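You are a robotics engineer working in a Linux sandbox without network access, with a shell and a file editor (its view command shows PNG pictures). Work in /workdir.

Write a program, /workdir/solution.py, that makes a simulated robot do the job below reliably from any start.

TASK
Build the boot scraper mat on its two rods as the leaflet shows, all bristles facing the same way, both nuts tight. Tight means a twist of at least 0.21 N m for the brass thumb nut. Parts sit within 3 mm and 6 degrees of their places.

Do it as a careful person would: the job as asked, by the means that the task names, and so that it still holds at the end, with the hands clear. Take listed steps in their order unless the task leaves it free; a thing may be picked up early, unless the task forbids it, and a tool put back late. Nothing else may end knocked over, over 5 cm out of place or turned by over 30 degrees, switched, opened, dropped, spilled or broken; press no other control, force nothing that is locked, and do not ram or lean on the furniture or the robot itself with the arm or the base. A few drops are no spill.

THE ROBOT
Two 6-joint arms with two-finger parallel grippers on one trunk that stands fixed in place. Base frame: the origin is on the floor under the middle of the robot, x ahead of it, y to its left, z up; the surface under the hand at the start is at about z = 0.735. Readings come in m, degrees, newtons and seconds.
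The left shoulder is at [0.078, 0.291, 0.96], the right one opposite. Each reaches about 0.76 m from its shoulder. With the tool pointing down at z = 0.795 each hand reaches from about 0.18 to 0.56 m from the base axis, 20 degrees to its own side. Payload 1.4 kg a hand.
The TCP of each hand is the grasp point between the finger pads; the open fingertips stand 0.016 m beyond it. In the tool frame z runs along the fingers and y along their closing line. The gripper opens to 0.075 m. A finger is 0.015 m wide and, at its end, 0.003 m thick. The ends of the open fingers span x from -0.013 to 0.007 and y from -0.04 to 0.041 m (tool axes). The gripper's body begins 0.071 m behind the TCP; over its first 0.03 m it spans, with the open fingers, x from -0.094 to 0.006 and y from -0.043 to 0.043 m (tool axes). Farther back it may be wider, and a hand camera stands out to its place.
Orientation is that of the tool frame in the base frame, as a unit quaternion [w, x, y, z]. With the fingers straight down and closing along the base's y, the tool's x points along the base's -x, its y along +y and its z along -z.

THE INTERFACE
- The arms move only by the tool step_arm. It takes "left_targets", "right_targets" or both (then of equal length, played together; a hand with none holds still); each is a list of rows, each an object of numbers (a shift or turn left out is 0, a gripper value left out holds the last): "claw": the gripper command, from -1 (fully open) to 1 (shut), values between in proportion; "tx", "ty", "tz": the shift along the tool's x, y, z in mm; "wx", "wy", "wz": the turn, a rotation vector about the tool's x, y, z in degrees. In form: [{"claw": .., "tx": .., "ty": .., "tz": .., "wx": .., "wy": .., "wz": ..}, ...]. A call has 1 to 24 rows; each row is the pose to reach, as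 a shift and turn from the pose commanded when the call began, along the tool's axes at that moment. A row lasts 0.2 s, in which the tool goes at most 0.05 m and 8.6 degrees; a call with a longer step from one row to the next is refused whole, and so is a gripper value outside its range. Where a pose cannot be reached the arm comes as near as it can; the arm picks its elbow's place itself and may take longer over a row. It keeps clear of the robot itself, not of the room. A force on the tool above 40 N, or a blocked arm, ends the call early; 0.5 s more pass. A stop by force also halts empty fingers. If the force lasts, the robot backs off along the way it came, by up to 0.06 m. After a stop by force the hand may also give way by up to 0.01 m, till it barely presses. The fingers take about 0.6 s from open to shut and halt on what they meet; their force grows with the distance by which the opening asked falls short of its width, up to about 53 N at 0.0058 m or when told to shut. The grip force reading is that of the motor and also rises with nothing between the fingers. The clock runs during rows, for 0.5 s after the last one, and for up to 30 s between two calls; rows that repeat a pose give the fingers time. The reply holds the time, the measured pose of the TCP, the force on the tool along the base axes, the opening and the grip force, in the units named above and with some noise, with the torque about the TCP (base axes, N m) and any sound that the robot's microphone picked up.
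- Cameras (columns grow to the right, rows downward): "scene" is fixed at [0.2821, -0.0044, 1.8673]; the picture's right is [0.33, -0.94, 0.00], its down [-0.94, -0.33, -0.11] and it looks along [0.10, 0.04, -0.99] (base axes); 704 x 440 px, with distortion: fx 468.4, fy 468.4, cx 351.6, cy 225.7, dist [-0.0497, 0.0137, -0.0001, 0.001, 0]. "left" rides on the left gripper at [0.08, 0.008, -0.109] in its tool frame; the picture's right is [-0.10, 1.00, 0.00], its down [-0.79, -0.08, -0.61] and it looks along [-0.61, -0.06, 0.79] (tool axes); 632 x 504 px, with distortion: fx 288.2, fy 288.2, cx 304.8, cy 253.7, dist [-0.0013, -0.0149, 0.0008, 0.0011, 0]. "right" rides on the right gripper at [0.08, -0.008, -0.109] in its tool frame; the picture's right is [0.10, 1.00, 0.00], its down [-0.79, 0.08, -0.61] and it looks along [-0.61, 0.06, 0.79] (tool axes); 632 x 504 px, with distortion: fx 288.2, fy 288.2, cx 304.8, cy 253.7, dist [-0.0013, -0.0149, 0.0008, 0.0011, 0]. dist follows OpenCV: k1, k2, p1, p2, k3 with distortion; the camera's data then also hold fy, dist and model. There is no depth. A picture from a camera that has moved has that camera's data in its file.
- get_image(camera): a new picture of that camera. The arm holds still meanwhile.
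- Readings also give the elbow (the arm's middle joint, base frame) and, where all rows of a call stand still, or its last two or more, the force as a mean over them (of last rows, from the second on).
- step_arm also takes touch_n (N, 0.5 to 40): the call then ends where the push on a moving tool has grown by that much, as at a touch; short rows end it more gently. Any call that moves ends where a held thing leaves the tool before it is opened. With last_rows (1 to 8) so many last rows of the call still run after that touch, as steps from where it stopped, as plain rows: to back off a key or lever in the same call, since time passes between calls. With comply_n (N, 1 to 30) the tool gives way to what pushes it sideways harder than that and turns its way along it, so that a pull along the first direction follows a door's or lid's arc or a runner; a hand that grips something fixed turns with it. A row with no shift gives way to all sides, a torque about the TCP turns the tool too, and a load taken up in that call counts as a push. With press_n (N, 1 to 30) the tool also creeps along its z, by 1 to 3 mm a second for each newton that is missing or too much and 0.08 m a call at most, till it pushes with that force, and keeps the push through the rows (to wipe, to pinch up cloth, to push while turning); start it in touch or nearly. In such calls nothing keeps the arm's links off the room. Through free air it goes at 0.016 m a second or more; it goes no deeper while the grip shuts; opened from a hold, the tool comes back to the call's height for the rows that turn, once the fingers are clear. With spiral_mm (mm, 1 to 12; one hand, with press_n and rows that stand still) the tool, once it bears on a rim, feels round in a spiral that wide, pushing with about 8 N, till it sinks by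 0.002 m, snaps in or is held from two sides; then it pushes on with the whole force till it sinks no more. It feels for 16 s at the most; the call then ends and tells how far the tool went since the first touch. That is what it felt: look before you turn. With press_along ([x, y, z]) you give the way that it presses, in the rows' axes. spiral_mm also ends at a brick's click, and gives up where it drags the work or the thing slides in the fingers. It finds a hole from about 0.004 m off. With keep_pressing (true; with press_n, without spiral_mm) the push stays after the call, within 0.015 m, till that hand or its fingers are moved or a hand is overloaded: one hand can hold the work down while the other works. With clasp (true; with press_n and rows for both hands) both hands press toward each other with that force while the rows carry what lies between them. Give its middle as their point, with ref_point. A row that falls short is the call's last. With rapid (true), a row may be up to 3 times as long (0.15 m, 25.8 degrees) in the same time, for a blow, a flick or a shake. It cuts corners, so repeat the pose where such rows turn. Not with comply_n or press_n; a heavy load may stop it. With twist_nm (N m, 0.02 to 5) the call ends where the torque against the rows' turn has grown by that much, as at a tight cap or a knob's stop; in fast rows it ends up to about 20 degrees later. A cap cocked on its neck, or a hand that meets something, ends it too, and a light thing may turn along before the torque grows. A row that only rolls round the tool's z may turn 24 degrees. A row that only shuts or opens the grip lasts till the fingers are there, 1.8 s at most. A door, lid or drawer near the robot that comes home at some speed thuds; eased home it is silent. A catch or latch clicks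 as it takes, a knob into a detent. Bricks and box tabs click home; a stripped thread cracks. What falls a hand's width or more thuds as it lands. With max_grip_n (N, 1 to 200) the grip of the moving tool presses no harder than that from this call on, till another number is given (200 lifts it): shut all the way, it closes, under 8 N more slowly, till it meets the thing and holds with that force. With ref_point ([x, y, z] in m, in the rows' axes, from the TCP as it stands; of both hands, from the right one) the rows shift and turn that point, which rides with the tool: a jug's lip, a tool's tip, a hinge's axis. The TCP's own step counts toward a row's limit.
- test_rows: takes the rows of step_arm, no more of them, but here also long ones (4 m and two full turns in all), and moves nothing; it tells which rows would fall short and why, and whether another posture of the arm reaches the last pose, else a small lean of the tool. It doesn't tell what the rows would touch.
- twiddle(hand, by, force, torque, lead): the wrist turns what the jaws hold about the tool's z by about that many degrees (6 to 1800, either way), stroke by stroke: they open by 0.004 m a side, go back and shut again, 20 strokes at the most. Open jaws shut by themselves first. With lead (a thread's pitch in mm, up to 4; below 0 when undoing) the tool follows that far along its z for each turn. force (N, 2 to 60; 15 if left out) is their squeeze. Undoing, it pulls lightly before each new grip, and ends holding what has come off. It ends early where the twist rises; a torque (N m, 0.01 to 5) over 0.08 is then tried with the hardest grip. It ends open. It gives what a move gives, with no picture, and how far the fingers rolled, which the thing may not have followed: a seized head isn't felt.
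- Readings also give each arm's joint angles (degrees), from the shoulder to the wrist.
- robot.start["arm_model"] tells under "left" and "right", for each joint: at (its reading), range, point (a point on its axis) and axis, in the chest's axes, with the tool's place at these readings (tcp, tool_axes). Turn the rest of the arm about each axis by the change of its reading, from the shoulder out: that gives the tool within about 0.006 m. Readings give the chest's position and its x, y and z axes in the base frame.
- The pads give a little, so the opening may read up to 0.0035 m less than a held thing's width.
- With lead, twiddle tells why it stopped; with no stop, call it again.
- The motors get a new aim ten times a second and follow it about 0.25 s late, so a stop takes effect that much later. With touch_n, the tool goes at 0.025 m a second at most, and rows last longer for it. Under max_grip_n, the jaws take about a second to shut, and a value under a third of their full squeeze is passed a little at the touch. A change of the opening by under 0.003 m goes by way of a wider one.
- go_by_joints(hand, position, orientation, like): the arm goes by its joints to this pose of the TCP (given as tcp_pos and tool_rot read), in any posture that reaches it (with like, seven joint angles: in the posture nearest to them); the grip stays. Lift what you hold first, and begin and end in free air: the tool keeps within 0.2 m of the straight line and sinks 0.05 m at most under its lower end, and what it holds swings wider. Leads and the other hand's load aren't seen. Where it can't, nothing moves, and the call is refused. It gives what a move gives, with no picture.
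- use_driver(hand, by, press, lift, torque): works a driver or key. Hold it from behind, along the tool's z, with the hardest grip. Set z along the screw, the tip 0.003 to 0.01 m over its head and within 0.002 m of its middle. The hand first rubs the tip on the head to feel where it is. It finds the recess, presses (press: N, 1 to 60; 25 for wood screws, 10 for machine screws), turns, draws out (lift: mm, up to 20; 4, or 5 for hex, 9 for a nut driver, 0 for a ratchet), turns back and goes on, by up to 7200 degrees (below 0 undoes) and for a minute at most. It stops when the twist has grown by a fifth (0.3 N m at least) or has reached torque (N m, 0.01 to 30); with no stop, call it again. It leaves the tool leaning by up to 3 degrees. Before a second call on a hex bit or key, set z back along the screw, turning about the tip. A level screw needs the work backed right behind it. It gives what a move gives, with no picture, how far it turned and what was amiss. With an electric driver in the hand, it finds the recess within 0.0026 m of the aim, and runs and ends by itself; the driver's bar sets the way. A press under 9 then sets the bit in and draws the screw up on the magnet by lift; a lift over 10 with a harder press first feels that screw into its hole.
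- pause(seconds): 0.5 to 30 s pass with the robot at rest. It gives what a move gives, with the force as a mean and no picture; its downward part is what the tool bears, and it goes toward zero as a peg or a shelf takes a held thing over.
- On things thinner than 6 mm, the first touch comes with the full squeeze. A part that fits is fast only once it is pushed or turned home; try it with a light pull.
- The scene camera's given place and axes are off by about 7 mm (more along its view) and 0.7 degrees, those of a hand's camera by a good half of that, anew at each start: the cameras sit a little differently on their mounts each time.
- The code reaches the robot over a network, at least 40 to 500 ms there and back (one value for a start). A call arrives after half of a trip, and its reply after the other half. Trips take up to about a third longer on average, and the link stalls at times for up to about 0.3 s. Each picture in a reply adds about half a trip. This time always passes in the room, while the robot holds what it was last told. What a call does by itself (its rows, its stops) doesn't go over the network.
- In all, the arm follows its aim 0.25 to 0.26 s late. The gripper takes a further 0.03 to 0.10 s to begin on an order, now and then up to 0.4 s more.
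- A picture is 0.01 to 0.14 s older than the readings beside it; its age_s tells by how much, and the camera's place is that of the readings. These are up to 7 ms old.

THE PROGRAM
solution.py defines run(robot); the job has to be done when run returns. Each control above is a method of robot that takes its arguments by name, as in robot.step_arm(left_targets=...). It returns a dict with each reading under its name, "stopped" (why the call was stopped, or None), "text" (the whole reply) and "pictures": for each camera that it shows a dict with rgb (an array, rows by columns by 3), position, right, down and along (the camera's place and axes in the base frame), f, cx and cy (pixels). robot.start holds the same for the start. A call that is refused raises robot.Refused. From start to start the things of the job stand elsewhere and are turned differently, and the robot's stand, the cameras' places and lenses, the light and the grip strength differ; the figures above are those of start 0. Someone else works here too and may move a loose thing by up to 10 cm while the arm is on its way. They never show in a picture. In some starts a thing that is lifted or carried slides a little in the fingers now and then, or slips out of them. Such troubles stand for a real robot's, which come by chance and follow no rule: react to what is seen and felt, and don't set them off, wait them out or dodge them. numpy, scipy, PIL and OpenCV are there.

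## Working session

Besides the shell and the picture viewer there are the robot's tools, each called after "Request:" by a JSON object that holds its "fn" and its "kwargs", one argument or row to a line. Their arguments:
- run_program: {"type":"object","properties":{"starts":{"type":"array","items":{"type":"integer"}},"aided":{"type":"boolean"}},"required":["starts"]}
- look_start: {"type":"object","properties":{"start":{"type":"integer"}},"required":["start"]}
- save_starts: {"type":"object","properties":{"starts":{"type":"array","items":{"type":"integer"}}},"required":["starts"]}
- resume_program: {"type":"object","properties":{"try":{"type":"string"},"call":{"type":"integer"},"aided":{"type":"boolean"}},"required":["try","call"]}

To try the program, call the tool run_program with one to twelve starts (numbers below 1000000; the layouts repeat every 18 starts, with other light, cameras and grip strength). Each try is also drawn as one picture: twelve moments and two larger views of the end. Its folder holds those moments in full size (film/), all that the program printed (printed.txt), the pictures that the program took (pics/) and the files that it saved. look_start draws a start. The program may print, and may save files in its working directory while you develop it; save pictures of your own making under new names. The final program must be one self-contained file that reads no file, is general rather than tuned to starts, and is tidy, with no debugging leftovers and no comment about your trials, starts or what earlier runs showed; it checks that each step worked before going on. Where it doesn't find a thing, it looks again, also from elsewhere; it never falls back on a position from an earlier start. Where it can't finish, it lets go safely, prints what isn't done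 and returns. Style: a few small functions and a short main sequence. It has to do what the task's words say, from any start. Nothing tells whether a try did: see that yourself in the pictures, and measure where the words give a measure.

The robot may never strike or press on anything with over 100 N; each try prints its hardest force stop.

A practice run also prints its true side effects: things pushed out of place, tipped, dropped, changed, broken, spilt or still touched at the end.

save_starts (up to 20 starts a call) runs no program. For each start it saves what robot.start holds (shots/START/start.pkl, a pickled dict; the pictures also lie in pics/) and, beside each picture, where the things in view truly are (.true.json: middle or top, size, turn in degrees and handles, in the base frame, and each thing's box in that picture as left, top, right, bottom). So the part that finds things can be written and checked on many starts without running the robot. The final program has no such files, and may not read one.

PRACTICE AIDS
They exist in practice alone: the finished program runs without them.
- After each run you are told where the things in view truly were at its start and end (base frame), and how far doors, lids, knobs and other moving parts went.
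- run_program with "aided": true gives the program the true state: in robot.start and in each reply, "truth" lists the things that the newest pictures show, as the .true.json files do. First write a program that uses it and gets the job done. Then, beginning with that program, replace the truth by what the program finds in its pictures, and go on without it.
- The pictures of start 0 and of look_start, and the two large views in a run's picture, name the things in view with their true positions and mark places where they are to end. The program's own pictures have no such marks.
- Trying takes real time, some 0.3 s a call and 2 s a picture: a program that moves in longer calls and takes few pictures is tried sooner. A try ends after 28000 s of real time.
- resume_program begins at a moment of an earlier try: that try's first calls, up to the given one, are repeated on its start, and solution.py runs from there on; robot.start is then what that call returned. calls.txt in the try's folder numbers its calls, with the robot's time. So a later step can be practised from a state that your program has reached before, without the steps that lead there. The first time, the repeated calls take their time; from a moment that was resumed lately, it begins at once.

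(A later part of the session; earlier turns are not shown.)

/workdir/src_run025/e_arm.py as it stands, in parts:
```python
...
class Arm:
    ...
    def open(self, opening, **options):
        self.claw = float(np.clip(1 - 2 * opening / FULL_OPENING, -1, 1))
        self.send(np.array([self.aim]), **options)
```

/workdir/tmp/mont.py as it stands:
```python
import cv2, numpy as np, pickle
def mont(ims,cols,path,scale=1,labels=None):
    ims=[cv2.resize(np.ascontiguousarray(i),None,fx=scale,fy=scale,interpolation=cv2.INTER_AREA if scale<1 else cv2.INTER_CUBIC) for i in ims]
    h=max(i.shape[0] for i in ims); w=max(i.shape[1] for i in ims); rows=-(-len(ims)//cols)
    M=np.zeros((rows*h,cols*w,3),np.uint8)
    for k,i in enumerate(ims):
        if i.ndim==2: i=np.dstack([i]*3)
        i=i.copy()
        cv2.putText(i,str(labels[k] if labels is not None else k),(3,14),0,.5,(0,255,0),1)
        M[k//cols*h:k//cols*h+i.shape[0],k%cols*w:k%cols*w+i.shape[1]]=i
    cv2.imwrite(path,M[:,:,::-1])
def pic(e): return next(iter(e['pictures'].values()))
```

```bash
cd /workdir && grep -n "pick\|FAILED\|lying\|stock \[" runs/025_start85/debug.txt | grep -v show | awk -F'[][ ]' '$2>=490 && $2<=760' | cut -c1-200; ls runs/025_start85 | grep lying.jpg | tr '\n' ' '
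```

```text
987:[496 1006s c220] pick right spacer 7.1 [-197.3  225.1    0.2    0.1    0.2    0. ] tool z [-0.58  0.34 -0.74] 0.041999999999999996
994:[502 1022s c222] lying spacer 0.33 0.27 0.25 [57.] [-4.1 -5.4  0.7  0.1 -0.   0. ]
996:[502 1022s c222] FAILED a spacer is not where it was
1035:[532 1091s c237] stock [('bristle bar', 1), ('slat', 1), ('spacer', 1), ('nut', 2), ('washer', 2)]
1036:[532 1091s c238] pick right spacer 6.5 [-197.5  225.2   -0.1    0.    -0.    -0. ] tool z [-0.58  0.33 -0.74] 0.041999999999999996
1042:[537 1111s c239] lying spacer 0.1 0.5 0.45 [51.] [ 0.1  2.2  2.4 -0.2  0.2  0. ]
1044:[537 1111s c239] FAILED a spacer is not where it was
1093:[565 1172s c268] stock [('bristle bar', 1), ('slat', 1), ('spacer', 0), ('nut', 2), ('washer', 2)]
1094:[565 1172s c268] FAILED no spacer is seen
1131:[594 1251s c282] stock [('bristle bar', 1), ('slat', 1), ('spacer', 1), ('nut', 2), ('washer', 2)]
1132:[594 1251s c283] pick right spacer 4.4 [-197.3  224.9    0.2    0.2   -0.    -0. ] tool z [-0.58  0.34 -0.74] 0.041999999999999996
1138:[599 1272s c284] lying spacer 0.35 0.28 0.24 [54.] [-2.9 -5.4  1.1 -0.  -0.1 -0. ]
1140:[599 1272s c284] FAILED a spacer is not where it was
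1177:[626 1329s c300] stock [('bristle bar', 1), ('slat', 1), ('spacer', 1), ('nut', 2), ('washer', 2)]
1178:[626 1329s c300] pick right spacer 6.3 [-197.4  225.     0.2    0.1    0.    -0. ] tool z [-0.58  0.34 -0.74] 0.041999999999999996
1184:[631 1353s c303] lying spacer 0.23 0.41 0.41 [55.] [-1.7  3.9  5.6  0.1  0.   0. ]
1186:[631 1353s c303] FAILED a spacer is not where it was
1225:[661 1415s c320] stock [('bristle bar', 1), ('slat', 1), ('spacer', 1), ('nut', 2), ('washer', 2)]
1226:[661 1415s c320] pick right spacer 6.0 [-197.5  224.6    0.2   -0.     0.2   -0. ] tool z [-0.58  0.33 -0.74] 0.041999999999999996
1232:[666 1436s c321] lying spacer 0.07 0.72 0.65 [52.] [0.8 2.1 2.7 0.  0.3 0. ]
1234:[666 1436s c321] FAILED a spacer is not where it was
1270:[694 1496s c335] stock [('bristle bar', 1), ('slat', 1), ('spacer', 1), ('nut', 2), ('washer', 2)]
1271:[694 1496s c335] pick right spacer 6.4 [-197.6  224.9    0.2    0.1   -0.     0. ] tool z [-0.58  0.34 -0.74] 0.041999999999999996
1279:[701 1522s c337] lying spacer 0.14 0.48 0.45 [52.] [-1.8  3.9  2.  -0.1 -0.   0. ]
1281:[701 1522s c337] FAILED a spacer is not where it was
1329:[728 1585s c361] stock [('bristle bar', 1), ('slat', 1), ('spacer', 1), ('nut', 2), ('washer', 2)]
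1330:[728 1585s c361] pick right spacer 7.6 [-197.   224.5    0.1    0.1    0.1   -0. ] tool z [-0.    0.59 -0.81] 0.041999999999999996
1336:[733 1614s c362] lying spacer 0.74 0.86 0.82 [66.] [ 0.6  3.1  1.5  0.2  0.  -0. ]
v003_37_lying.jpg v004_51_lying.jpg v005_63_lying.jpg v006_76_lying.jpg v013_119_lying.jpg v018_153_lying.jpg v023_179_lying.jpg v029_232_lying.jpg v034_264_lying.jpg v039_301_lying.jpg v045_352_lying.jpg v053_401_lying.jpg v058_428_lying.jpg v064_471_lying.jpg v069_502_lying.jpg v071_537_lying.jpg v073_599_lying.jpg v074_631_lying.jpg v075_666_lying.jpg v076_701_lying.jpg v078_733_lying.jpg v084_767_lying.jpg v108_855_lying.jpg v119_902_lying.jpg v125_935_lying.jpg 
```

```bash
cd /workdir && grep "pick\|FAILED\|held\|dipped\|offset\|watch\|put down\|CHECKP\|entered\|stock \[" runs/025_start87/debug.txt | grep -v show | awk -F'[][ ]' '$2>=850 && $2<=990' | cut -c1-200
```

```text
[852 1494s c336] held washer 0.66 [0.38 0.  ] 0.27 [39.  0.] [-0.7 -0.7 -5.8 -0.6 -2.1  0. ] sd [1.5 1.2 0.3 1.2 0.8 0. ] tilt [-2.3 -0.2]
[852 1494s c336] held washer 0.78 [0.71 0.  ] 0.5 [40.  0.] [ -1.6  -3.3  -5.5 -11.5   1.8   0. ] sd [5.3 0.4 0.3 1.2 0.8 0. ] tilt [-2.6 11.3]
[852 1494s c336] offset 4.2 [ -0.7  -4.1  -5.3 -11.6   1.7   0.2]
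[859 1506s c342] held washer 0.69 [0.63 0.  ] 0.5 [40.  0.] [ 0.  -0.2  0.2  0.   0.1 -0. ] sd [1.5 0.5 0.2 1.  0.7 0. ] tilt [0.4 0.2]
[859 1506s c343] held washer 0.7 [0.67 0.  ] 0.5 [39.  0.] [ 0.9 -2.4  0.1  4.9 -0.  -0. ] sd [6.2 0.7 0.3 1.1 0.8 0. ] tilt [ 2.  -4.4]
[859 1506s c343] offset 2.1 [ 0.5 -2.  -1.4  4.9  0.3 -0. ]
[862 1513s c349] held washer 0.67 [0.72 0.  ] 0.5 [38.  0.] [ 0.  -0.  -0.3 -0.4  0.1  0. ] sd [1.5 0.6 0.2 1.  0.7 0. ] tilt [-0.1  0.1]
[862 1513s c349] offset 0.7 [ 0.6 -0.5 -0.  -0.1 -0.  -0. ]
[865 1524s c349] entered [ 8.8 -0.5 -0.1 -1.  -1.1  0.1]
[868 1526s c353] held washer 0.7 [0.62 0.  ] 0.5 [23.  0.] [ 0.  -0.1 -1.6 -0.8  0.8  0. ] sd [2.  0.8 0.3 1.2 0.8 0. ] tilt [-1.3  0.1]
[868 1526s c353] dipped [ 6.  -0.1 -4.4 -0.6 -1.2 -0. ]
[871 1531s c360] held washer 0.71 [0.66 0.  ] 0.5 [40.  0.] [-0.2  2.9  0.9  0.1 -0.6 -0. ] sd [2.8 0.6 0.2 1.  0.8 0. ] tilt [-0.7 -0.4]
[871 1531s c360] offset 5.2 [ 2.9  4.3 -1.9  0.2 -0.8  0. ]
[875 1540s c362] held washer 0.75 [0.51 0.67] 0.49 [40.  2.] [ 0.9 -0.1 -0.6  0.8  0.3 -0. ] sd [0.8 0.9 0.2 1.2 0.7 0. ] tilt [ 0.5 -0.5]
[875 1540s c363] held washer 0.76 [0.69 0.6 ] 0.62 [38.  4.] [-0.5  2.5 -0.6  0.3  0.3 -0. ] sd [0.7 0.5 0.2 1.3 0.8 0. ] tilt [ 0.3 -0. ]
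[875 1540s c363] offset 3.0 [-0.3  3.   0.1  0.1  0.2 -0. ]
[882 1547s c365] held washer 0.76 [0.67 0.33] 0.41 [38.  2.] [ 1.1 -0.1 -0.2  0.1  0.2 -0. ] sd [1.1 0.7 0.2 1.  0.7 0. ] tilt [0.2 0.1]
[882 1547s c366] held washer 0.77 [0.68 0.5 ] 0.6 [37.  1.] [ 2.6  0.5 -0.2 -0.7  0.   0. ] sd [0.7 0.6 0.2 1.2 0.8 0. ] tilt [-0.1  0.8]
[882 1547s c366] offset 2.2 [ 2.1  0.5 -0.  -0.8  0.2  0. ]
[885 1550s c368] held washer 0.74 [0.69 0.5 ] 0.63 [38.  1.] [ 0.3  0.5 -0.5 -0.5 -0.1  0. ] sd [0.6 0.6 0.3 1.1 0.7 0. ] tilt [-0.   0.5]
[885 1550s c368] offset 0.7 [-0.4  0.6 -1.4 -0.4  0.2  0. ]
[888 1557s c368] entered [ 7.2 -1.2 -2.6 -0.5 -1.1 -0.7]
[891 1559s c374] held washer 0.73 [0.63 0.25] 0.47 [40.  7.] [-1.7  0.2 -1.7  0.9  0.  -0. ] sd [0.9 0.4 0.2 1.  0.8 0. ] tilt [-2.3 -1.6]
[891 1559s c375] held washer 0.73 [0.63 0.25] 0.47 [40.  7.] [-1.7  0.2 -1.7  0.9  0.  -0. ] sd [0.9 0.4 0.2 1.  0.8 0. ] tilt [-2.3 -1.6]
[891 1559s c375] dipped [ 3.1 -1.6  3.5  0.7 -2.7  0. ]
[894 1567s c377] held washer 0.69 [0.67 0.  ] 0.5 [39.  0.] [ 0.2 -3.2  2.4 -0.6  0.2  0. ] sd [2.9 0.7 0.2 1.1 0.8 0. ] tilt [0.2 1. ]
[894 1567s c377] offset 4.1 [-1.8 -3.7  1.7 -0.8  0.6  0. ]
[903 1575s c378] held washer 0.73 [0.66 0.33] 0.59 [40.  2.] [-0.3 -0.3 -0.5 -0.1  0.1  0. ] sd [0.7 0.5 0.2 0.9 0.7 0. ] tilt [-0.1  0.2]
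[903 1575s c379] offset 1.1 [-0.1 -1.1  0.2 -0.2  0.   0. ]
[906 1580s c379] entered [ 9.4 -2.8 -1.8 -0.7 -0.9 -0.5]
[909 1582s c385] held washer 0.76 [0.59 0.4 ] 0.56 [40.  4.] [-1.5  0.6  0.8  0.3 -0.2  0. ] sd [1.1 0.5 0.2 1.  0.7 0. ] tilt [-2.8 -1.1]
[909 1582s c385] dipped [ 4.4 -1.   6.8  0.  -3.   0. ]
[912 1590s c386] held washer 0.74 [0.66 0.67] 0.59 [40.  2.] [ 1.3 -1.2 -0.5  0.5  0.1  0. ] sd [0.8 0.7 0.2 1.1 0.8 0. ] tilt [ 0.5 -0.3]
[912 1590s c386] offset 1.1 [ 0.5 -0.9  0.2  0.5  0.4 -0. ]
[916 1593s c388] held washer 0.71 [0.67 0.33] 0.41 [39.  2.] [-0.2 -0.4 -0.4 -0.1 -0.  -0. ] sd [1.2 0.6 0.3 0.9 0.7 0. ] tilt [0.1 0.1]
[916 1593s c389] held washer 0.71 [0.67 0.33] 0.41 [39.  2.] [-0.2 -0.4 -0.4 -0.1 -0.  -0. ] sd [1.2 0.6 0.3 0.9 0.7 0. ] tilt [0.1 0.1]
[916 1593s c389] offset 0.7 [-0.1 -0.7 -1.  -0.1  0.1  0. ]
[919 1600s c389] entered [ 7.8 -2.5 -2.3 -0.5 -1.2 -0.5]
[922 1602s c395] held washer 0.75 [0.64 0.6 ] 0.58 [41.  4.] [-1.6  1.9  1.  -0.   0.1  0. ] sd [0.9 0.5 0.2 0.9 0.7 0. ] tilt [-2.7 -0.7]
[922 1602s c395] dipped [ 3.3 -0.1  6.5 -0.4 -2.8 -0. ]
[923 1610s c395] FAILED the washer does not go onto its rod
[926 1617s c395] FAILED no free way for the right arm
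[926 1617s c395] FAILED no free way for the right arm
[929 1624s c398] watch left 74 361 2.76 [0.01 0.18 0.08] [-18.  64. -37.  48. -52.   8.]
[932 1630s c400] held washer 0.77 [0.66 0.8 ] 0.67 [40.  4.] [ 1.5 -0.9  0.7  3.3  0.3 -0. ] sd [0.5 0.4 0.2 1.2 0.7 0. ] tilt [-1.7 -2.5]
[932 1630s c400] offset 3.7 [ 1.7 -3.3 19.7  3.   0.3 -0. ]
[936 1634s c401] held washer 0.71 [0.68 0.  ] 0.5 [40.  0.] [ 0.  -0.8 -0.3  1.6  0.   0. ] sd [1.5 0.4 0.2 1.  0.8 0. ] tilt [-0.9 -1.1]
[936 1634s c401] offset 0.6 [ 0.5 -0.2  0.5  1.4  0.  -0. ]
[936 1634s c401] entered [ 0.5 -0.2  0.5  1.4  0.  -0. ]
[939 1638s c403] held washer 0.71 [0.63 0.  ] 0.5 [40.  0.] [-0.1  0.   0.1  0.2 -0.1  0. ] sd [2.  0.4 0.2 1.2 0.7 0. ] tilt [-1.4  0.5]
[939 1638s c403] dipped [ 1.4  2.1  6.1  0.5 -1.4  0. ]
[942 1641s c405] held washer 0.74 [0.71 0.  ] 0.5 [40.  0.] [-0.2  0.6 -1.  -2.  -0.   0. ] sd [3.  0.5 0.2 1.1 0.8 0. ] tilt [1.2 2.1]
[942 1641s c406] held washer 0.74 [0.71 0.  ] 0.5 [40.  0.] [-0.2  0.6 -1.  -2.  -0.   0. ] sd [3.  0.5 0.2 1.1 0.8 0. ] tilt [1.2 2.1]
[942 1641s c406] offset 1.5 [ 1.1  1.  -0.8 -2.4 -0.4 -0. ]
[948 1647s c408] held washer 0.75 [0.68 0.  ] 0.5 [40.  0.] [-0.  -0.   0.3 -1.6  0.3 -0. ] sd [1.5 1.1 0.2 1.  0.7 0. ] tilt [1.3 1.1]
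[948 1647s c408] held washer 0.81 [0.74 0.  ] 0.5 [38.  0.] [-0.5  0.6  0.4 -4.1  0.1 -0. ] sd [7.  1.  0.2 1.1 0.7 0. ] tilt [2.7 3.2]
[948 1647s c408] offset 0.8 [-0.8  0.3 -0.  -4.2  0.1  0. ]
[952 1652s c410] held washer 0.85 [0.72 0.67] 0.57 [39.  2.] [ 0.7 -0.5 -0.1 -0.7  0.  -0. ] sd [0.5 0.7 0.2 0.9 0.7 0. ] tilt [0.3 0.5]
[952 1652s c410] offset 0.2 [ 0.2 -0.  -1.5 -0.6 -0.1 -0. ]
[952 1652s c410] entered [ 0.2 -0.  -1.5 -0.6 -0.1 -0. ]
[955 1656s c412] held washer 0.77 [0.56 0.  ] 0.5 [40.  0.] [-0.  -1.   0.9  1.1  0.1  0. ] sd [2.  0.7 0.2 1.2 0.8 0. ] tilt [-1.   0.4]
[955 1656s c412] dipped [-0.8 -1.2  5.1  0.3 -1.   0. ]
[958 1659s c414] held washer 0.79 [0.7 0. ] 0.49 [22.  0.] [ 0.  -0.4 -1.1 -2.2  0.9 -0. ] sd [3.  2.4 0.2 1.3 0.7 0. ] tilt [2.4 1.3]
[958 1659s c415] held washer 0.79 [0.8 0. ] 0.5 [34.  0.] [ 0.7 -2.6 -0.7 -3.  -0.3  0. ] sd [7.6 2.5 0.2 1.4 0.9 0. ] tilt [2.  2.7]
[958 1659s c415] offset 4.5 [-0.9 -4.4 -1.7 -3.4 -0.2 -0. ]
[964 1665s c416] held washer 0.84 [0.69 0.67] 0.64 [38.  2.] [-0.2  0.9 -0.1 -0.2 -0.1  0. ] sd [0.5 0.4 0.2 1.  0.6 0. ] tilt [0.2 0.3]
[964 1665s c416] offset 0.9 [-0.5  0.8 -1.4 -0.4 -0.1 -0. ]
[964 1665s c416] entered [-0.5  0.8 -1.4 -0.4 -0.1 -0. ]
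[967 1668s c418] held washer 0.8 [0.64 0.  ] 0.5 [21.  0.] [ 0.1 -0.1  1.1 -0.2  1.2  0. ] sd [2.  1.8 0.4 1.5 1.9 0. ] tilt [0.6 0.2]
[967 1668s c418] dipped [ 0.2  0.7  5.  -0.5  0.3  0. ]
[970 1671s c420] held washer 0.81 [0.76 0.  ] 0.5 [20.  0.] [ 0.1 -1.1 -0.7 -0.1  0.7  0. ] sd [3.  1.9 0.3 1.4 0.7 0. ] tilt [ 0.7 -0.2]
[970 1671s c420] offset 2.2 [-0.3 -2.2 -1.7 -0.3  0.7  0. ]
[974 1675s c422] held washer 0.79 [0.86 0.  ] 0.5 [20.  0.] [ 0.1 -0.4 -0.1  0.2 -0.   0. ] sd [1.5 1.3 0.2 1.  0.6 0. ] tilt [-0.  -0.5]
[974 1675s c422] offset 0.7 [ 0.7 -0.2 -1.1  0.4  0.3 -0. ]
[974 1675s c422] entered [ 0.7 -0.2 -1.1  0.4  0.3 -0. ]
[977 1678s c423] held washer 0.79 [0.81 0.  ] 0.5 [20.  0.] [-0.  -0.1 -0.2 -0.7  0.5 -0. ] sd [2.  1.  0.2 1.2 0.8 0. ] tilt [-0.8 -0.2]
[977 1678s c423] dipped [ 2.4  5.7  1.6  0.7 -0.5  0. ]
[979 1682s c423] FAILED the washer does not go onto its rod
[981 1690s c423] FAILED no free way for the right arm
[981 1690s c423] FAILED no free way for the right arm
[984 1693s c426] watch left 100 1035 3.42 [0.07 0.06 0.28] [-43.  44. -41.  65.  -7.  91.]
[988 1703s c428] held washer 0.76 [0.71 0.64] 0.58 [20. 10.] [ 1.5  0.1 -0.1  0.4  0.5  0. ] sd [0.7 0.7 0.5 1.7 2.4 0. ] tilt [ 0.5 -0.1]
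[988 1703s c428] offset 1.0 [ 1.  -0.3 16.3 -0.   0.5  0. ]
```

```bash
cd /workdir && ls runs/025_start87 | grep held.jpg | awk -F_ '$2>=845 && $2<=1000' | tr '\n' ' '; awk -F'[][ ]' '$2>=835 && $2<=872' runs/025_start87/debug.txt | grep -v "show" | cut -c1-200; cat tmp/sh.py
```

```text
v130_852_held.jpg v131_852_held.jpg v134_859_held.jpg v135_859_held.jpg v138_862_held.jpg v139_868_held.jpg v141_871_held.jpg v142_875_held.jpg v143_875_held.jpg v144_882_held.jpg v145_882_held.jpg v146_885_held.jpg v148_891_held.jpg v149_891_held.jpg v150_894_held.jpg v151_903_held.jpg v154_909_held.jpg v155_912_held.jpg v156_916_held.jpg v157_916_held.jpg v160_922_held.jpg v161_932_held.jpg v162_936_held.jpg v163_939_held.jpg v164_942_held.jpg v165_942_held.jpg v166_948_held.jpg v167_948_held.jpg v168_952_held.jpg v169_955_held.jpg v170_958_held.jpg v171_958_held.jpg v172_964_held.jpg v173_967_held.jpg v174_970_held.jpg v175_974_held.jpg v176_977_held.jpg v177_988_held.jpg v179_991_held.jpg v180_994_held.jpg v181_994_held.jpg [835 1470s c325]    send r 1 {'max_grip_n': 200} err [2.5 2.7 6.3] F [0.1, 0.7, 2.0] M [-0.04, 0.02, 0.01] w 0.0223 
[835 1470s c325] closed washer 0.0223 55.7
[836 1472s c325]    send r 8  err [-2.9 -1.9 -8.5] F [0.5, 0.2, -0.4] M [0.01, 0.0, -0.05] w 0.0223 
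[837 1475s c325]    send r 12  err [-0.3  0.   3. ] F [-1.4, 0.2, -1.1] M [-0.03, -0.03, -0.02] w 0.0223 
[837 1475s c325]    settle [0.3 0.6 1.9] [-0.1  -0.04 -0.33  0.24  0.06  0.08]
[838 1475s c328] watch left 120 192 2.44 [-0.06  0.19  0.01] [-38.  17.  28. -14. -16.  83.]
[839 1483s c328]    send l 24  err [1.3 1.1 6.9] F [0.2, -0.1, 0.6] M [-0.01, -0.01, 0.01] w 0.0255 
[840 1484s c328]    send l 3  err [1.6 0.8 5.8] F [-0.2, -0.4, -0.5] M [0.0, 0.01, 0.0] w 0.0255 
[841 1484s c328] fix right 0.76 0.67 [103.] [ 0.8 -1.6  0.9 -0.1 -0.1  0. ] sd [0.4 0.3 0.3 0.1 0.1 0.1]
[841 1484s c328] rods 0.59 [21.] [ 0.  -0.1 -0.   0.   0.   0. ]
[842 1484s c329] fix left 0.7 0.55 [299.] [-1.6 -1.6  0.8 -0.1  0.  -0.2] sd [0.2 0.3 0.2 0.  0.1 0.1]
[842 1484s c329] rods 0.61 [40.] [-0.1 -0.1 -0.3  0.  -0.  -0. ]
[842 1484s c329] held washer 0.52 [0.51 0.71] 0.47 [38. 13.] [-1.   0.6  0.8  0.1  0.3  0. ] sd [1.1 0.3 0.4 1.7 0.7 0. ] tilt [ 0.2 -0.1]
[842 1484s c330] held washer 0.67 [0.97 0.  ] 0.5 [37.  0.] [-1.6 -0.2 13.4  8.3 21.  -0. ] sd [6.7 0.8 0.4 0.8 0.6 0. ] tilt [21.9 -0.8]
[842 1484s c330] offset 1.4 [-1.3 -0.6 33.4  8.7 20.7 -1.6]
[843 1489s c330]    send r 8  err [7.  4.1 4.6] F [2.2, 0.5, 0.3] M [0.02, -0.02, -0.02] w 0.0222 
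[843 1489s c330]    settle [5.8 4.  5.9] [-0.04  0.29 -0.65 -1.29  0.4  -0.  ]
[844 1490s c330]    send r 1  err [6.  4.7 4.3] F [1.9, 0.1, 0.1] M [0.06, 0.0, 0.0] w 0.0222 
[844 1490s c330]    settle [2.5 2.6 3. ] [ 0.02  0.07 -0.2  -0.75  0.3   0.05]
[845 1490s c330]    send r 1  err [5.6 5.3 4. ] F [1.9, 0.5, 0.4] M [-0.02, 0.0, 0.0] w 0.0222 
[845 1490s c330]    settle [2.5 1.5 2. ] [-0.07  0.11 -0.13 -0.71  0.23  0.1 ]
[846 1491s c330]    send r 1  err [6.  4.2 3.9] F [1.0, 0.9, -0.2] M [0.02, 0.0, 0.04] w 0.0222 
[846 1491s c330]    settle [1.9 2.  2.2] [ 0.03  0.04 -0.08 -0.67  0.15  0.16]
[847 1492s c330]    send r 1  err [4.2 5.  2.8] F [0.8, -0.2, -0.3] M [0.03, -0.03, 0.04] w 0.0222 
[847 1492s c330]    settle [0.8 0.6 1.1] [ 0.05  0.05  0.45 -0.9  -0.13  0.1 ]
[848 1493s c330]    send r 1  err [ 1.5 -0.5 -1.8] F [2.1, 1.1, 0.1] M [0.05, 0.01, -0.01] w 0.0222 
[848 1493s c330]    settle [1.  1.2 1.4] [-0.15  0.01 -0.3   0.27 -0.03 -0.21]
[849 1494s c330]    send r 1  err [ 3.9 -0.   3.9] F [1.1, -0.5, 0.8] M [-0.01, 0.02, 0.05] w 0.0222 
[849 1494s c330]    settle [0.7 0.8 0.4] [ 0.06  0.06  0.01 -0.3  -0.07  0.07]
[850 1494s c330]    send r 1  err [3.3 1.4 0.1] F [0.9, 1.3, -0.4] M [0.04, -0.03, -0.02] w 0.0222 
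[850 1494s c330]    settle [1.1 0.4 0.3] [-0.09  0.09 -0.08 -0.14  0.01 -0.15]
[851 1494s c332] fix right 0.5 0.42 [119.] [-5.2  0.9 -0.8  0.   0.4  0. ] sd [0.7 0.3 0.2 0.1 0.2 0.2]
[851 1494s c332] rods 0.76 [20.] [ 0.1  0.   0.1 -0.   0.  -0. ]
[852 1494s c335] fix left 0.49 0.34 [269.] [-4.5 -2.5  0.2 -0.2 -0.4 -0.7] sd [0.3 0.4 0.3 0.1 0.1 0.1]
[852 1494s c335] rods 0.25 [11.] [-0.6 -0.1  0.   0.  -0.   0. ]
[852 1494s c336] held washer 0.66 [0.38 0.  ] 0.27 [39.  0.] [-0.7 -0.7 -5.8 -0.6 -2.1  0. ] sd [1.5 1.2 0.3 1.2 0.8 0. ] tilt [-2.3 -0.2]
[852 1494s c336] held washer 0.78 [0.71 0.  ] 0.5 [40.  0.] [ -1.6  -3.3  -5.5 -11.5   1.8   0. ] sd [5.3 0.4 0.3 1.2 0.8 0. ] tilt [-2.6 11.3]
[852 1494s c336] offset 4.2 [ -0.7  -4.1  -5.3 -11.6   1.7   0.2]
[853 1502s c336]    send r 4  err [ 3.1 -2.1 -4. ] F [1.8, 1.5, -0.4] M [-0.03, 0.03, -0.02] w 0.0222 
[853 1502s c336]    settle [0.8 3.9 4.7] [-0.15  0.33  0.27 -0.05 -0.71 -0.36]
[854 1503s c336]    send r 1  err [ 1.6 -3.6 -8.3] F [1.4, 0.4, -1.1] M [-0.01, 0.0, 0.03] w 0.0222 
[854 1503s c336]    settle [0.4 0.7 3.3] [ 0.07  0.23  0.18 -0.02 -0.33 -0.1 ]
[855 1504s c336]    send r 1  err [-0.2 -0.1 -8.5] F [1.8, 0.3, 0.3] M [0.04, 0.0, 0.04] w 0.0222 
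[855 1504s c336]    settle [0.4 0.1 2.7] [ 0.02  0.21  0.14 -0.05 -0.05  0.12]
[856 1505s c336]    send r 1  err [ 0.6 -1.  -8.1] F [0.5, 0.6, -0.2] M [-0.01, -0.01, 0.0] w 0.0222 
[856 1505s c336]    settle [0.1 0.9 2.4] [-0.21  0.17  0.15 -0.07  0.39 -0.02]
[857 1506s c336]    send r 1  err [ 0.7 -0.5 -7.3] F [1.1, 0.4, -0.4] M [-0.01, 0.01, -0.02] w 0.0222 
[857 1506s c336]    settle [0.5 0.3 1.5] [ 0.04  0.17 -0.09  0.24  0.04 -0.07]
[858 1506s c339] fix right 0.47 0.39 [106.] [-5.5  1.6 -0.9  0.   0.5  0.3] sd [0.8 0.3 0.2 0.1 0.2 0.3]
[858 1506s c339] rods 0.77 [21.] [ 0.1  0.1  0.1  0.   0.  -0. ]
[859 1506s c342] fix left 0.53 0.35 [291.] [-4.8 -2.2  0.2 -0.2 -0.2 -0.4] sd [0.2 0.3 0.2 0.1 0.1 0.1]
[859 1506s c342] rods 0.39 [30.] [-0.1 -0.  -0.1  0.   0.   0. ]
[859 1506s c342] held washer 0.69 [0.63 0.  ] 0.5 [40.  0.] [ 0.  -0.2  0.2  0.   0.1 -0. ] sd [1.5 0.5 0.2 1.  0.7 0. ] tilt [0.4 0.2]
[859 1506s c343] held washer 0.7 [0.67 0.  ] 0.5 [39.  0.] [ 0.9 -2.4  0.1  4.9 -0.  -0. ] sd [6.2 0.7 0.3 1.1 0.8 0. ] tilt [ 2.  -4.4]
[859 1506s c343] offset 2.1 [ 0.5 -2.  -1.4  4.9  0.3 -0. ]
[860 1513s c343]    send r 3  err [ 1.9 -0.6 -2.7] F [1.0, -0.1, -0.1] M [0.02, -0.01, -0.01] w 0.0222 
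[860 1513s c343]    settle [0.7 0.3 0.4] [-0.13  0.    0.02 -0.18  0.12  0.28]
[861 1513s c346] fix right 0.51 0.36 [105.] [-5.2  1.3 -0.6 -0.   0.4  0.4] sd [0.8 0.3 0.2 0.1 0.2 0.2]
[861 1513s c346] rods 0.86 [21.] [ 0. -0.  0.  0.  0. -0.]
[862 1513s c349] fix left 0.55 0.4 [290.] [-4.2 -2.3  0.4 -0.2 -0.6 -0.8] sd [0.2 0.4 0.2 0.1 0.1 0.1]
[862 1513s c349] rods 0.81 [30.] [-0.2 -0.1 -0.1  0.  -0.  -0. ]
[862 1513s c349] held washer 0.67 [0.72 0.  ] 0.5 [38.  0.] [ 0.  -0.  -0.3 -0.4  0.1  0. ] sd [1.5 0.6 0.2 1.  0.7 0. ] tilt [-0.1  0.1]
[862 1513s c349] offset 0.7 [ 0.6 -0.5 -0.  -0.1 -0.  -0. ]
[863 1521s c349]    send r 4  err [ 2.7  0.6 12. ] F [-2.1, -2.1, 2.2] M [-0.03, 0.04, 0.0] w 0.0222 
[864 1522s c349]    send r 4  err [ 7.1  1.5 24.2] F [-1.7, 0.1, 4.0] M [0.0, 0.02, 0.02] w 0.0222 
[865 1524s c349]    send r 4  err [ 9.2  2.3 31. ] F [-1.9, -1.0, 4.3] M [-0.06, 0.02, -0.02] w 0.0222 
[865 1524s c349] entered [ 8.8 -0.5 -0.1 -1.  -1.1  0.1]
[866 1526s c349]    send r 7  err [7.4 3.  6. ] F [2.0, 0.3, 0.2] M [-0.04, 0.01, -0.04] w 0.0222 
[867 1526s c352] fix right 0.64 0.63 [117.] [-2.9 -1.8  0.5 -0.   0.  -0.3] sd [0.6 0.2 0.1 0.  0.1 0.2]
[867 1526s c352] rods 0.26 [18.] [ 0.  -0.1 -0.   0.   0.  -0. ]
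[868 1526s c353] fix left 0.67 0.44 [264.] [-1.8 -1.6 -0.1 -0.1 -0.  -0.2] sd [0.2 0.3 0.2 0.  0.1 0.1]
[868 1526s c353] rods 0.85 [12.] [-0.2 -0.   0.   0.  -0.   0. ]
[868 1526s c353] held washer 0.7 [0.62 0.  ] 0.5 [23.  0.] [ 0.  -0.1 -1.6 -0.8  0.8  0. ] sd [2.  0.8 0.3 1.2 0.8 0. ] tilt [-1.3  0.1]
[868 1526s c353] dipped [ 6.  -0.1 -4.4 -0.6 -1.2 -0. ]
[869 1531s c353]    send r 4  err [ 2.1  1.9 -8.3] F [1.2, -0.3, -0.9] M [0.01, -0.03, 0.01] w 0.0222 
[869 1531s c353]    settle [1.3 1.6 2.8] [ 0.06  0.42  0.22 -0.84  0.12 -0.06]
[870 1531s c356] fix right 0.53 0.49 [105.] [-3.3 -0.3 -0.1  0.1  0.3 -0. ] sd [0.8 0.3 0.2 0.1 0.2 0.3]
[870 1531s c356] rods 0.9 [20.] [ 0. -0.  0. -0. -0. -0.]
[871 1531s c360] fix left 0.62 0.44 [290.] [-3.2 -1.9  1.  -0.2 -0.8 -0.3] sd [0.2 0.3 0.2 0.1 0.1 0.1]
[871 1531s c360] rods 0.73 [29.] [-0.2 -0.  -0.1  0.  -0.  -0. ]
[871 1531s c360] held washer 0.71 [0.66 0.  ] 0.5 [40.  0.] [-0.2  2.9  0.9  0.1 -0.6 -0. ] sd [2.8 0.6 0.2 1.  0.8 0. ] tilt [-0.7 -0.4]
[871 1531s c360] offset 5.2 [ 2.9  4.3 -1.9  0.2 -0.8  0. ]
[872 1539s c360]    send r 3  err [ 1.9  4.8 -5.1] F [0.1, 1.6, -0.9] M [0.02, -0.04, -0.02] w 0.0222 
[872 1539s c360]    settle [1.2 4.  0.9] [ 0.26  0.16  0.08 -0.94  0.22  0.06]
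import sys,cv2,glob; sys.path.insert(0,'/workdir/tmp')
from mont import *
cols,scale=int(sys.argv[1]),float(sys.argv[2]); F=sys.argv[3:]
mont([cv2.imread(f)[:,:,::-1] for f in F],cols,'/workdir/tmp/a.png',scale,[f.split('/')[-1] for f in F])
```

```bash
cd /workdir && python3 tmp/sh.py 3 0.6 runs/025_start85/v069_502_lying.jpg runs/025_start85/v071_537_lying.jpg runs/025_start85/v073_599_lying.jpg runs/025_start85/v074_631_lying.jpg runs/025_start85/v075_666_lying.jpg runs/025_start85/v076_701_lying.jpg; cp tmp/a.png tmp/b.png
```

```text
(no output)
```

View /workdir/tmp/b.png

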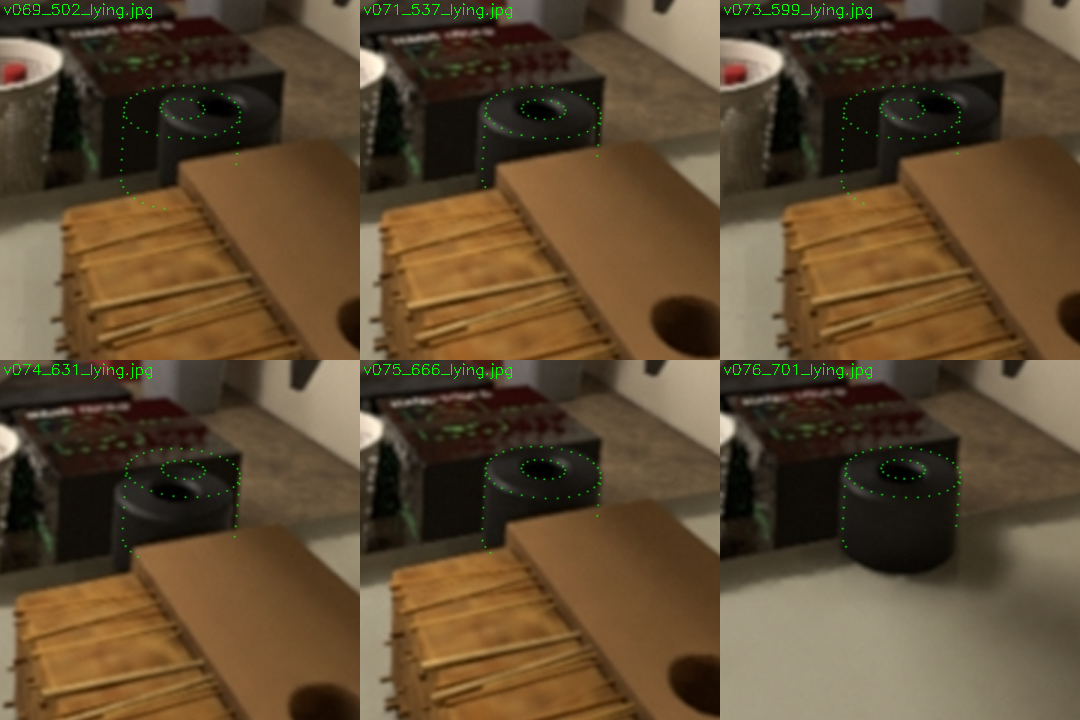

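```bash
cd /workdir && ls runs/025_start87 | grep "_842_\|_85[0-9]_" | tr '\n' ' '; python3 tmp/sh.py 2 0.55 $(ls runs/025_start87/v*_842_held.jpg) runs/025_start87/v131_852_held.jpg runs/025_start87/v138_862_held.jpg runs/025_start87/v139_868_held.jpg runs/025_start87/v146_885_held.jpg runs/025_start87/v162_936_held.jpg runs/025_start87/v163_939_held.jpg
```

```text
v126_842_held.jpg v127_842_held.jpg v128_851_fix.jpg v129_852_fix.jpg v130_852_held.jpg v131_852_held.jpg v132_858_fix.jpg v133_859_fix.jpg v134_859_held.jpg v135_859_held.jpg 
```

View /workdir/tmp/a.png

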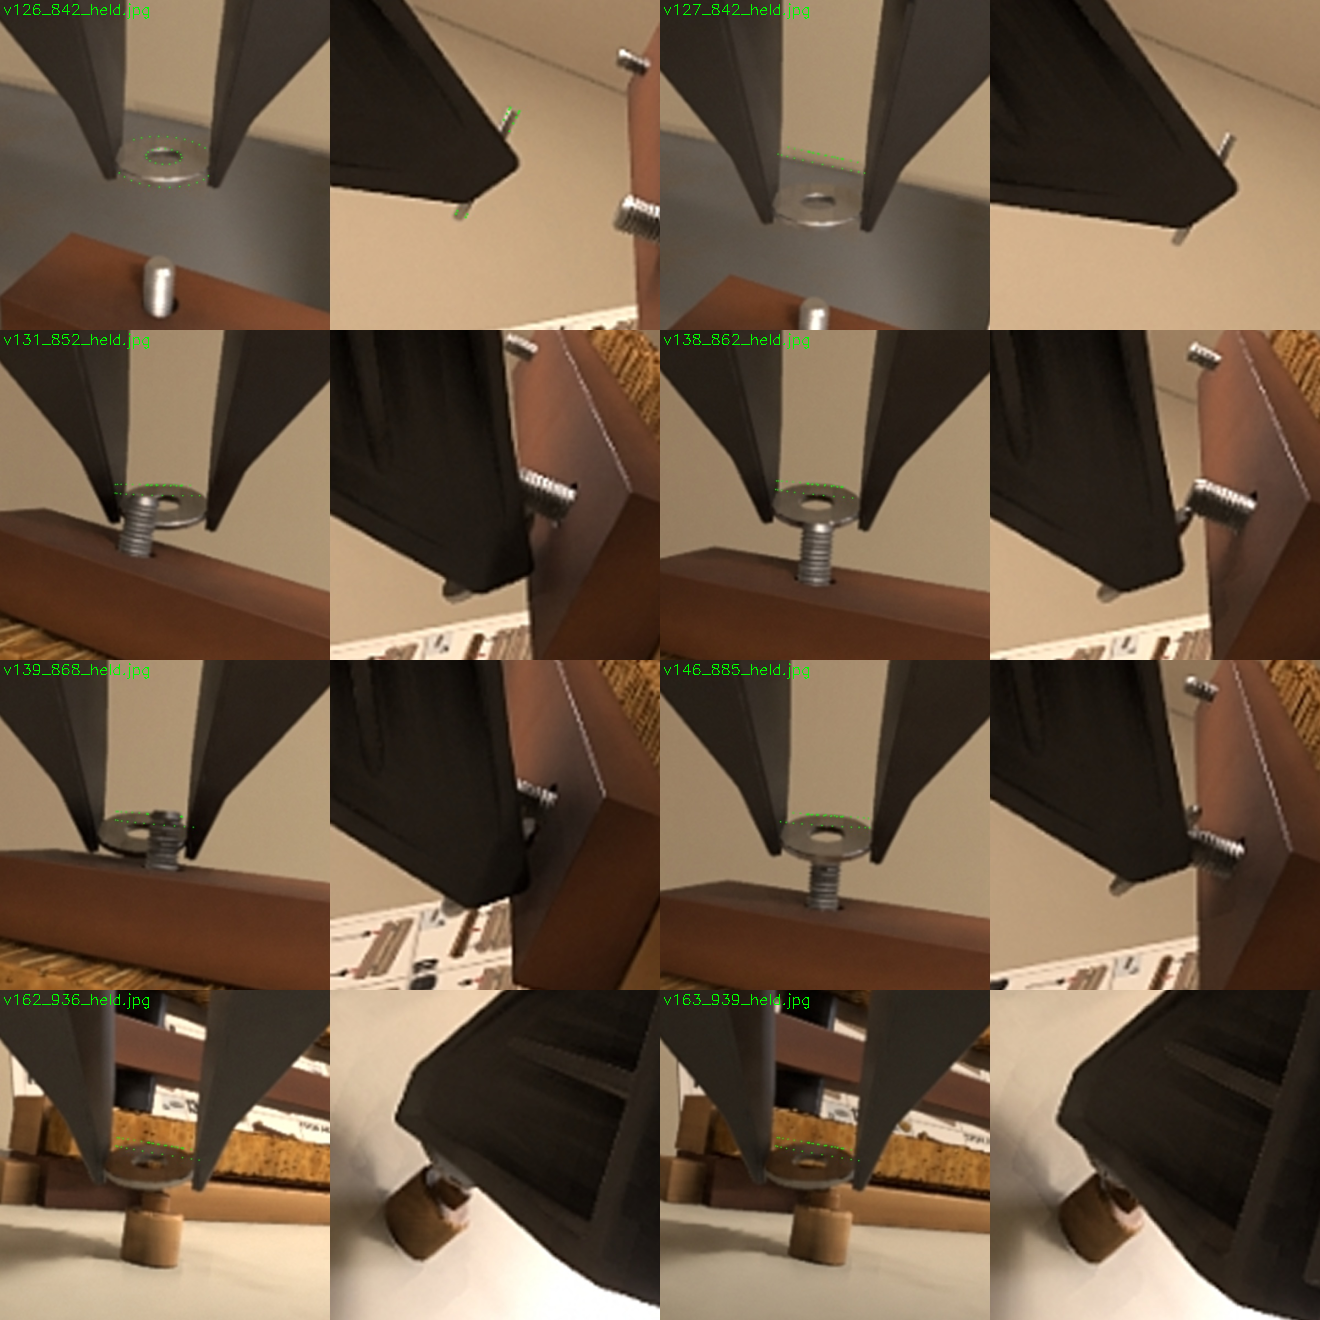

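```bash
cd /workdir && cat > tmp/t58.py <<'E'
import re,glob,numpy as np
for d in sorted(glob.glob('runs/021_start*')+glob.glob('runs/025_start*')):
    L=[l for l in open(d+'/debug.txt') if '] held ' in l]
    rows=[]
    for l in L:
        m=re.match(r'\[(\d+) .*?\] held ([a-z ]+) (-?[\d.]+) \[(.*?)\] ([\d.]+) \[(.*?)\] \[(.*?)\]',l)
        f=lambda s:np.array(s.split(),float)
        rows.append((int(m[1]),m[2],float(m[3]),f(m[4]),float(m[5]),f(m[6]),f(m[7])))
    two=0
    for k,(a,b) in enumerate(zip(rows,rows[1:])):
        if a[0]==b[0]:
            two+=1
            dd=abs(a[6]-b[6])
            if dd[:3].max()>2 or dd[3:].max()>4:
                if d.endswith('87') and 850<a[0]<1170: continue
                n=rows[k+2] if k+2<len(rows) else b
                print(d[5:],a[0],a[1][:6],'c',a[2],a[3],a[4],a[5].astype(int),'->',b[2],b[3],b[4],b[5].astype(int),b[6].round().astype(int),'| next',n[0],n[3],n[6].round().astype(int))
    big=[r for r in rows if abs(r[6][3:5]).max()>7]
    print('  ',d,len(rows),'two',two,'bigtilt',[(r[0],r[1][:3],int(abs(r[6][3:5]).max())) for r in big][:8])
E
python3 tmp/t58.py | cut -c1-250
```

```text
021_start56 397 bristl c 0.31 [0.6 0.8] 0.43 [23 66] -> 0.32 [0.7  0.71] 0.47 [22 68] [0 2 2 0 2 0] | next 404 [0.7  0.85] [ 0  0 -1  0 -1  0]
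   runs/021_start56 86 two 2 bigtilt []
   runs/021_start57 125 two 1 bigtilt []
   runs/021_start60 100 two 1 bigtilt []
   runs/021_start61 95 two 1 bigtilt []
   runs/021_start62 80 two 1 bigtilt []
   runs/021_start64 77 two 0 bigtilt []
   runs/021_start66 0 two 0 bigtilt []
   runs/021_start70 78 two 0 bigtilt []
   runs/021_start71 77 two 2 bigtilt []
025_start72 757 nut c 0.21 [0.8  0.26] 0.46 [57 31] -> 0.34 [0.61 0.49] 0.46 [68 35] [-6  0 -2 -7 13  0] | next 763 [0.67 0.72] [2 2 3 5 3 0]
   runs/025_start72 85 two 2 bigtilt [(757, 'nut', 13)]
   runs/025_start73 86 two 2 bigtilt []
   runs/025_start76 87 two 1 bigtilt []
   runs/025_start77 98 two 0 bigtilt []
   runs/025_start81 90 two 1 bigtilt []
   runs/025_start83 84 two 1 bigtilt []
025_start84 889 washer c 0.8 [0.52 0.52] 0.5 [39 22] -> 0.77 [0.59 0.6 ] 0.48 [38 19] [ 2 -1  0 -2  3  0] | next 897 [0.54 0.62] [-3  0  2  0  0  0]
   runs/025_start84 87 two 2 bigtilt []
   runs/025_start85 63 two 0 bigtilt []
   runs/025_start86 84 two 0 bigtilt []
025_start87 842 washer c 0.52 [0.51 0.71] 0.47 [38 13] -> 0.67 [0.97 0.  ] 0.5 [37  0] [-2  0 13  8 21  0] | next 852 [0.38 0.  ] [-1 -1 -6 -1 -2  0]
   runs/025_start87 212 two 17 bigtilt [(842, 'was', 21), (852, 'was', 11)]
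```

```bash
cd /workdir && grep "held\|offset\|dipped\|entered\|at grasp\|lowered" runs/025_start72/debug.txt | grep -v show | awk -F'[][ ]' '$2>=745 && $2<=800' | cut -c1-200; python3 tmp/sh.py 2 0.55 $(ls runs/025_start72/v*_757_held.jpg runs/025_start72/v*_763_held.jpg) runs/025_start84/v*_889_held.jpg  runs/025_start84/v*_897_held.jpg
```

```text
[751 1536s c328] held nut 0.39 [0.77 0.69] 0.66 [55. 34.] [ 0.4  0.3  0.   0.1 -0.2 -0. ] sd [0.4 0.4 0.3 0.7 0.5 0. ] tilt [-0.   0.3]
[751 1536s c328] offset 0.6 [-0.6 -0.   0.1 -0.2  0.2  0. ]
[754 1543s c328] entered [ 0.8 -0.6 -9.  -0.   1.1 -0.3]
[757 1545s c330] held nut 0.21 [0.8  0.26] 0.46 [57. 31.] [-0.5  0.2  0.2  0.2  0.1 -0. ] sd [0.4 0.3 0.3 0.8 0.6 0. ] tilt [-0.9 -0.9]
[757 1545s c331] held nut 0.34 [0.61 0.49] 0.46 [68. 35.] [-5.5 -0.2 -2.5 -6.9 13.2 -0. ] sd [0.4 0.3 0.3 0.7 0.6 0. ] tilt [ 4.4 12.9]
[757 1545s c331] dipped [-3.  -0.9 -4.  -7.2 11.7  0.7]
[763 1554s c333] held nut 0.49 [0.67 0.72] 0.64 [47. 40.] [2.  1.9 3.1 5.3 2.9 0. ] sd [0.3 0.4 0.2 0.6 0.7 0. ] tilt [ 6.6 -2.2]
[763 1554s c333] offset 3.3 [-0.7  3.3  1.1  6.   3.6 -0.2]
[771 1564s c335] held nut 0.45 [0.74 0.68] 0.69 [52. 35.] [-0.2 -0.3  0.3 -0.2  0.8  0. ] sd [0.3 0.4 0.2 0.6 0.5 0. ] tilt [1.2 0.4]
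[771 1564s c335] offset 1.2 [-1.2 -0.1  0.2  0.4  1.2 -0. ]
[780 1573s c338] held nut 0.45 [0.73 0.67] 0.63 [50. 35.] [-0.4 -1.4 -0.1  0.3 -0.2  0. ] sd [0.3 0.4 0.2 0.6 0.6 0. ] tilt [-0.2 -0.5]
[780 1573s c338] offset 1.3 [ 0.4 -1.3  0.6  0.2 -0.4  0. ]
[783 1577s c340] held nut 0.45 [0.74 0.5 ] 0.63 [59. 28.] [ 1.1  0.   1.5 -0.3  0.4  0. ] sd [0.3 0.4 0.3 0.6 0.5 0. ] tilt [0.2 0.5]
[783 1577s c340] offset 0.8 [ 0.4  0.6  0.8 -0.2  0.5  0. ]
[786 1584s c340] entered [ 3.2  0.9 -7.1 -0.3  1.2 -0. ]
[789 1586s c341] held nut 0.4 [0.74 0.59] 0.56 [52. 32.] [-0.2  0.3 -1.3 -0.6 -0.5 -0. ] sd [0.3 0.3 0.2 0.6 0.6 0. ] tilt [-2.7 -1.9]
[789 1586s c341] dipped [ 7.8  0.9 -0.1 -0.3 -3.3 -0. ]
[792 1590s c343] held nut 0.53 [0.61 0.68] 0.61 [45. 35.] [-0.3  1.1 -0.2  0.8 -0.7  0. ] sd [0.4 0.4 0.3 0.7 0.9 0. ] tilt [ 0.2 -1.7]
[792 1590s c343] offset 2.4 [ 1.4  2.  -0.1  1.4 -1.   0. ]
[796 1596s c345] held nut 0.45 [0.69 0.66] 0.68 [51. 36.] [0.  0.7 0.4 0.2 0.8 0. ] sd [0.4 0.4 0.3 0.6 0.6 0. ] tilt [1.  0.1]
[796 1596s c345] offset 0.6 [-0.4  0.4  1.1  0.6  0.8 -0. ]
[798 1601s c345] entered [ -0.2   0.8 -12.    0.3   2.4  -0. ]
```

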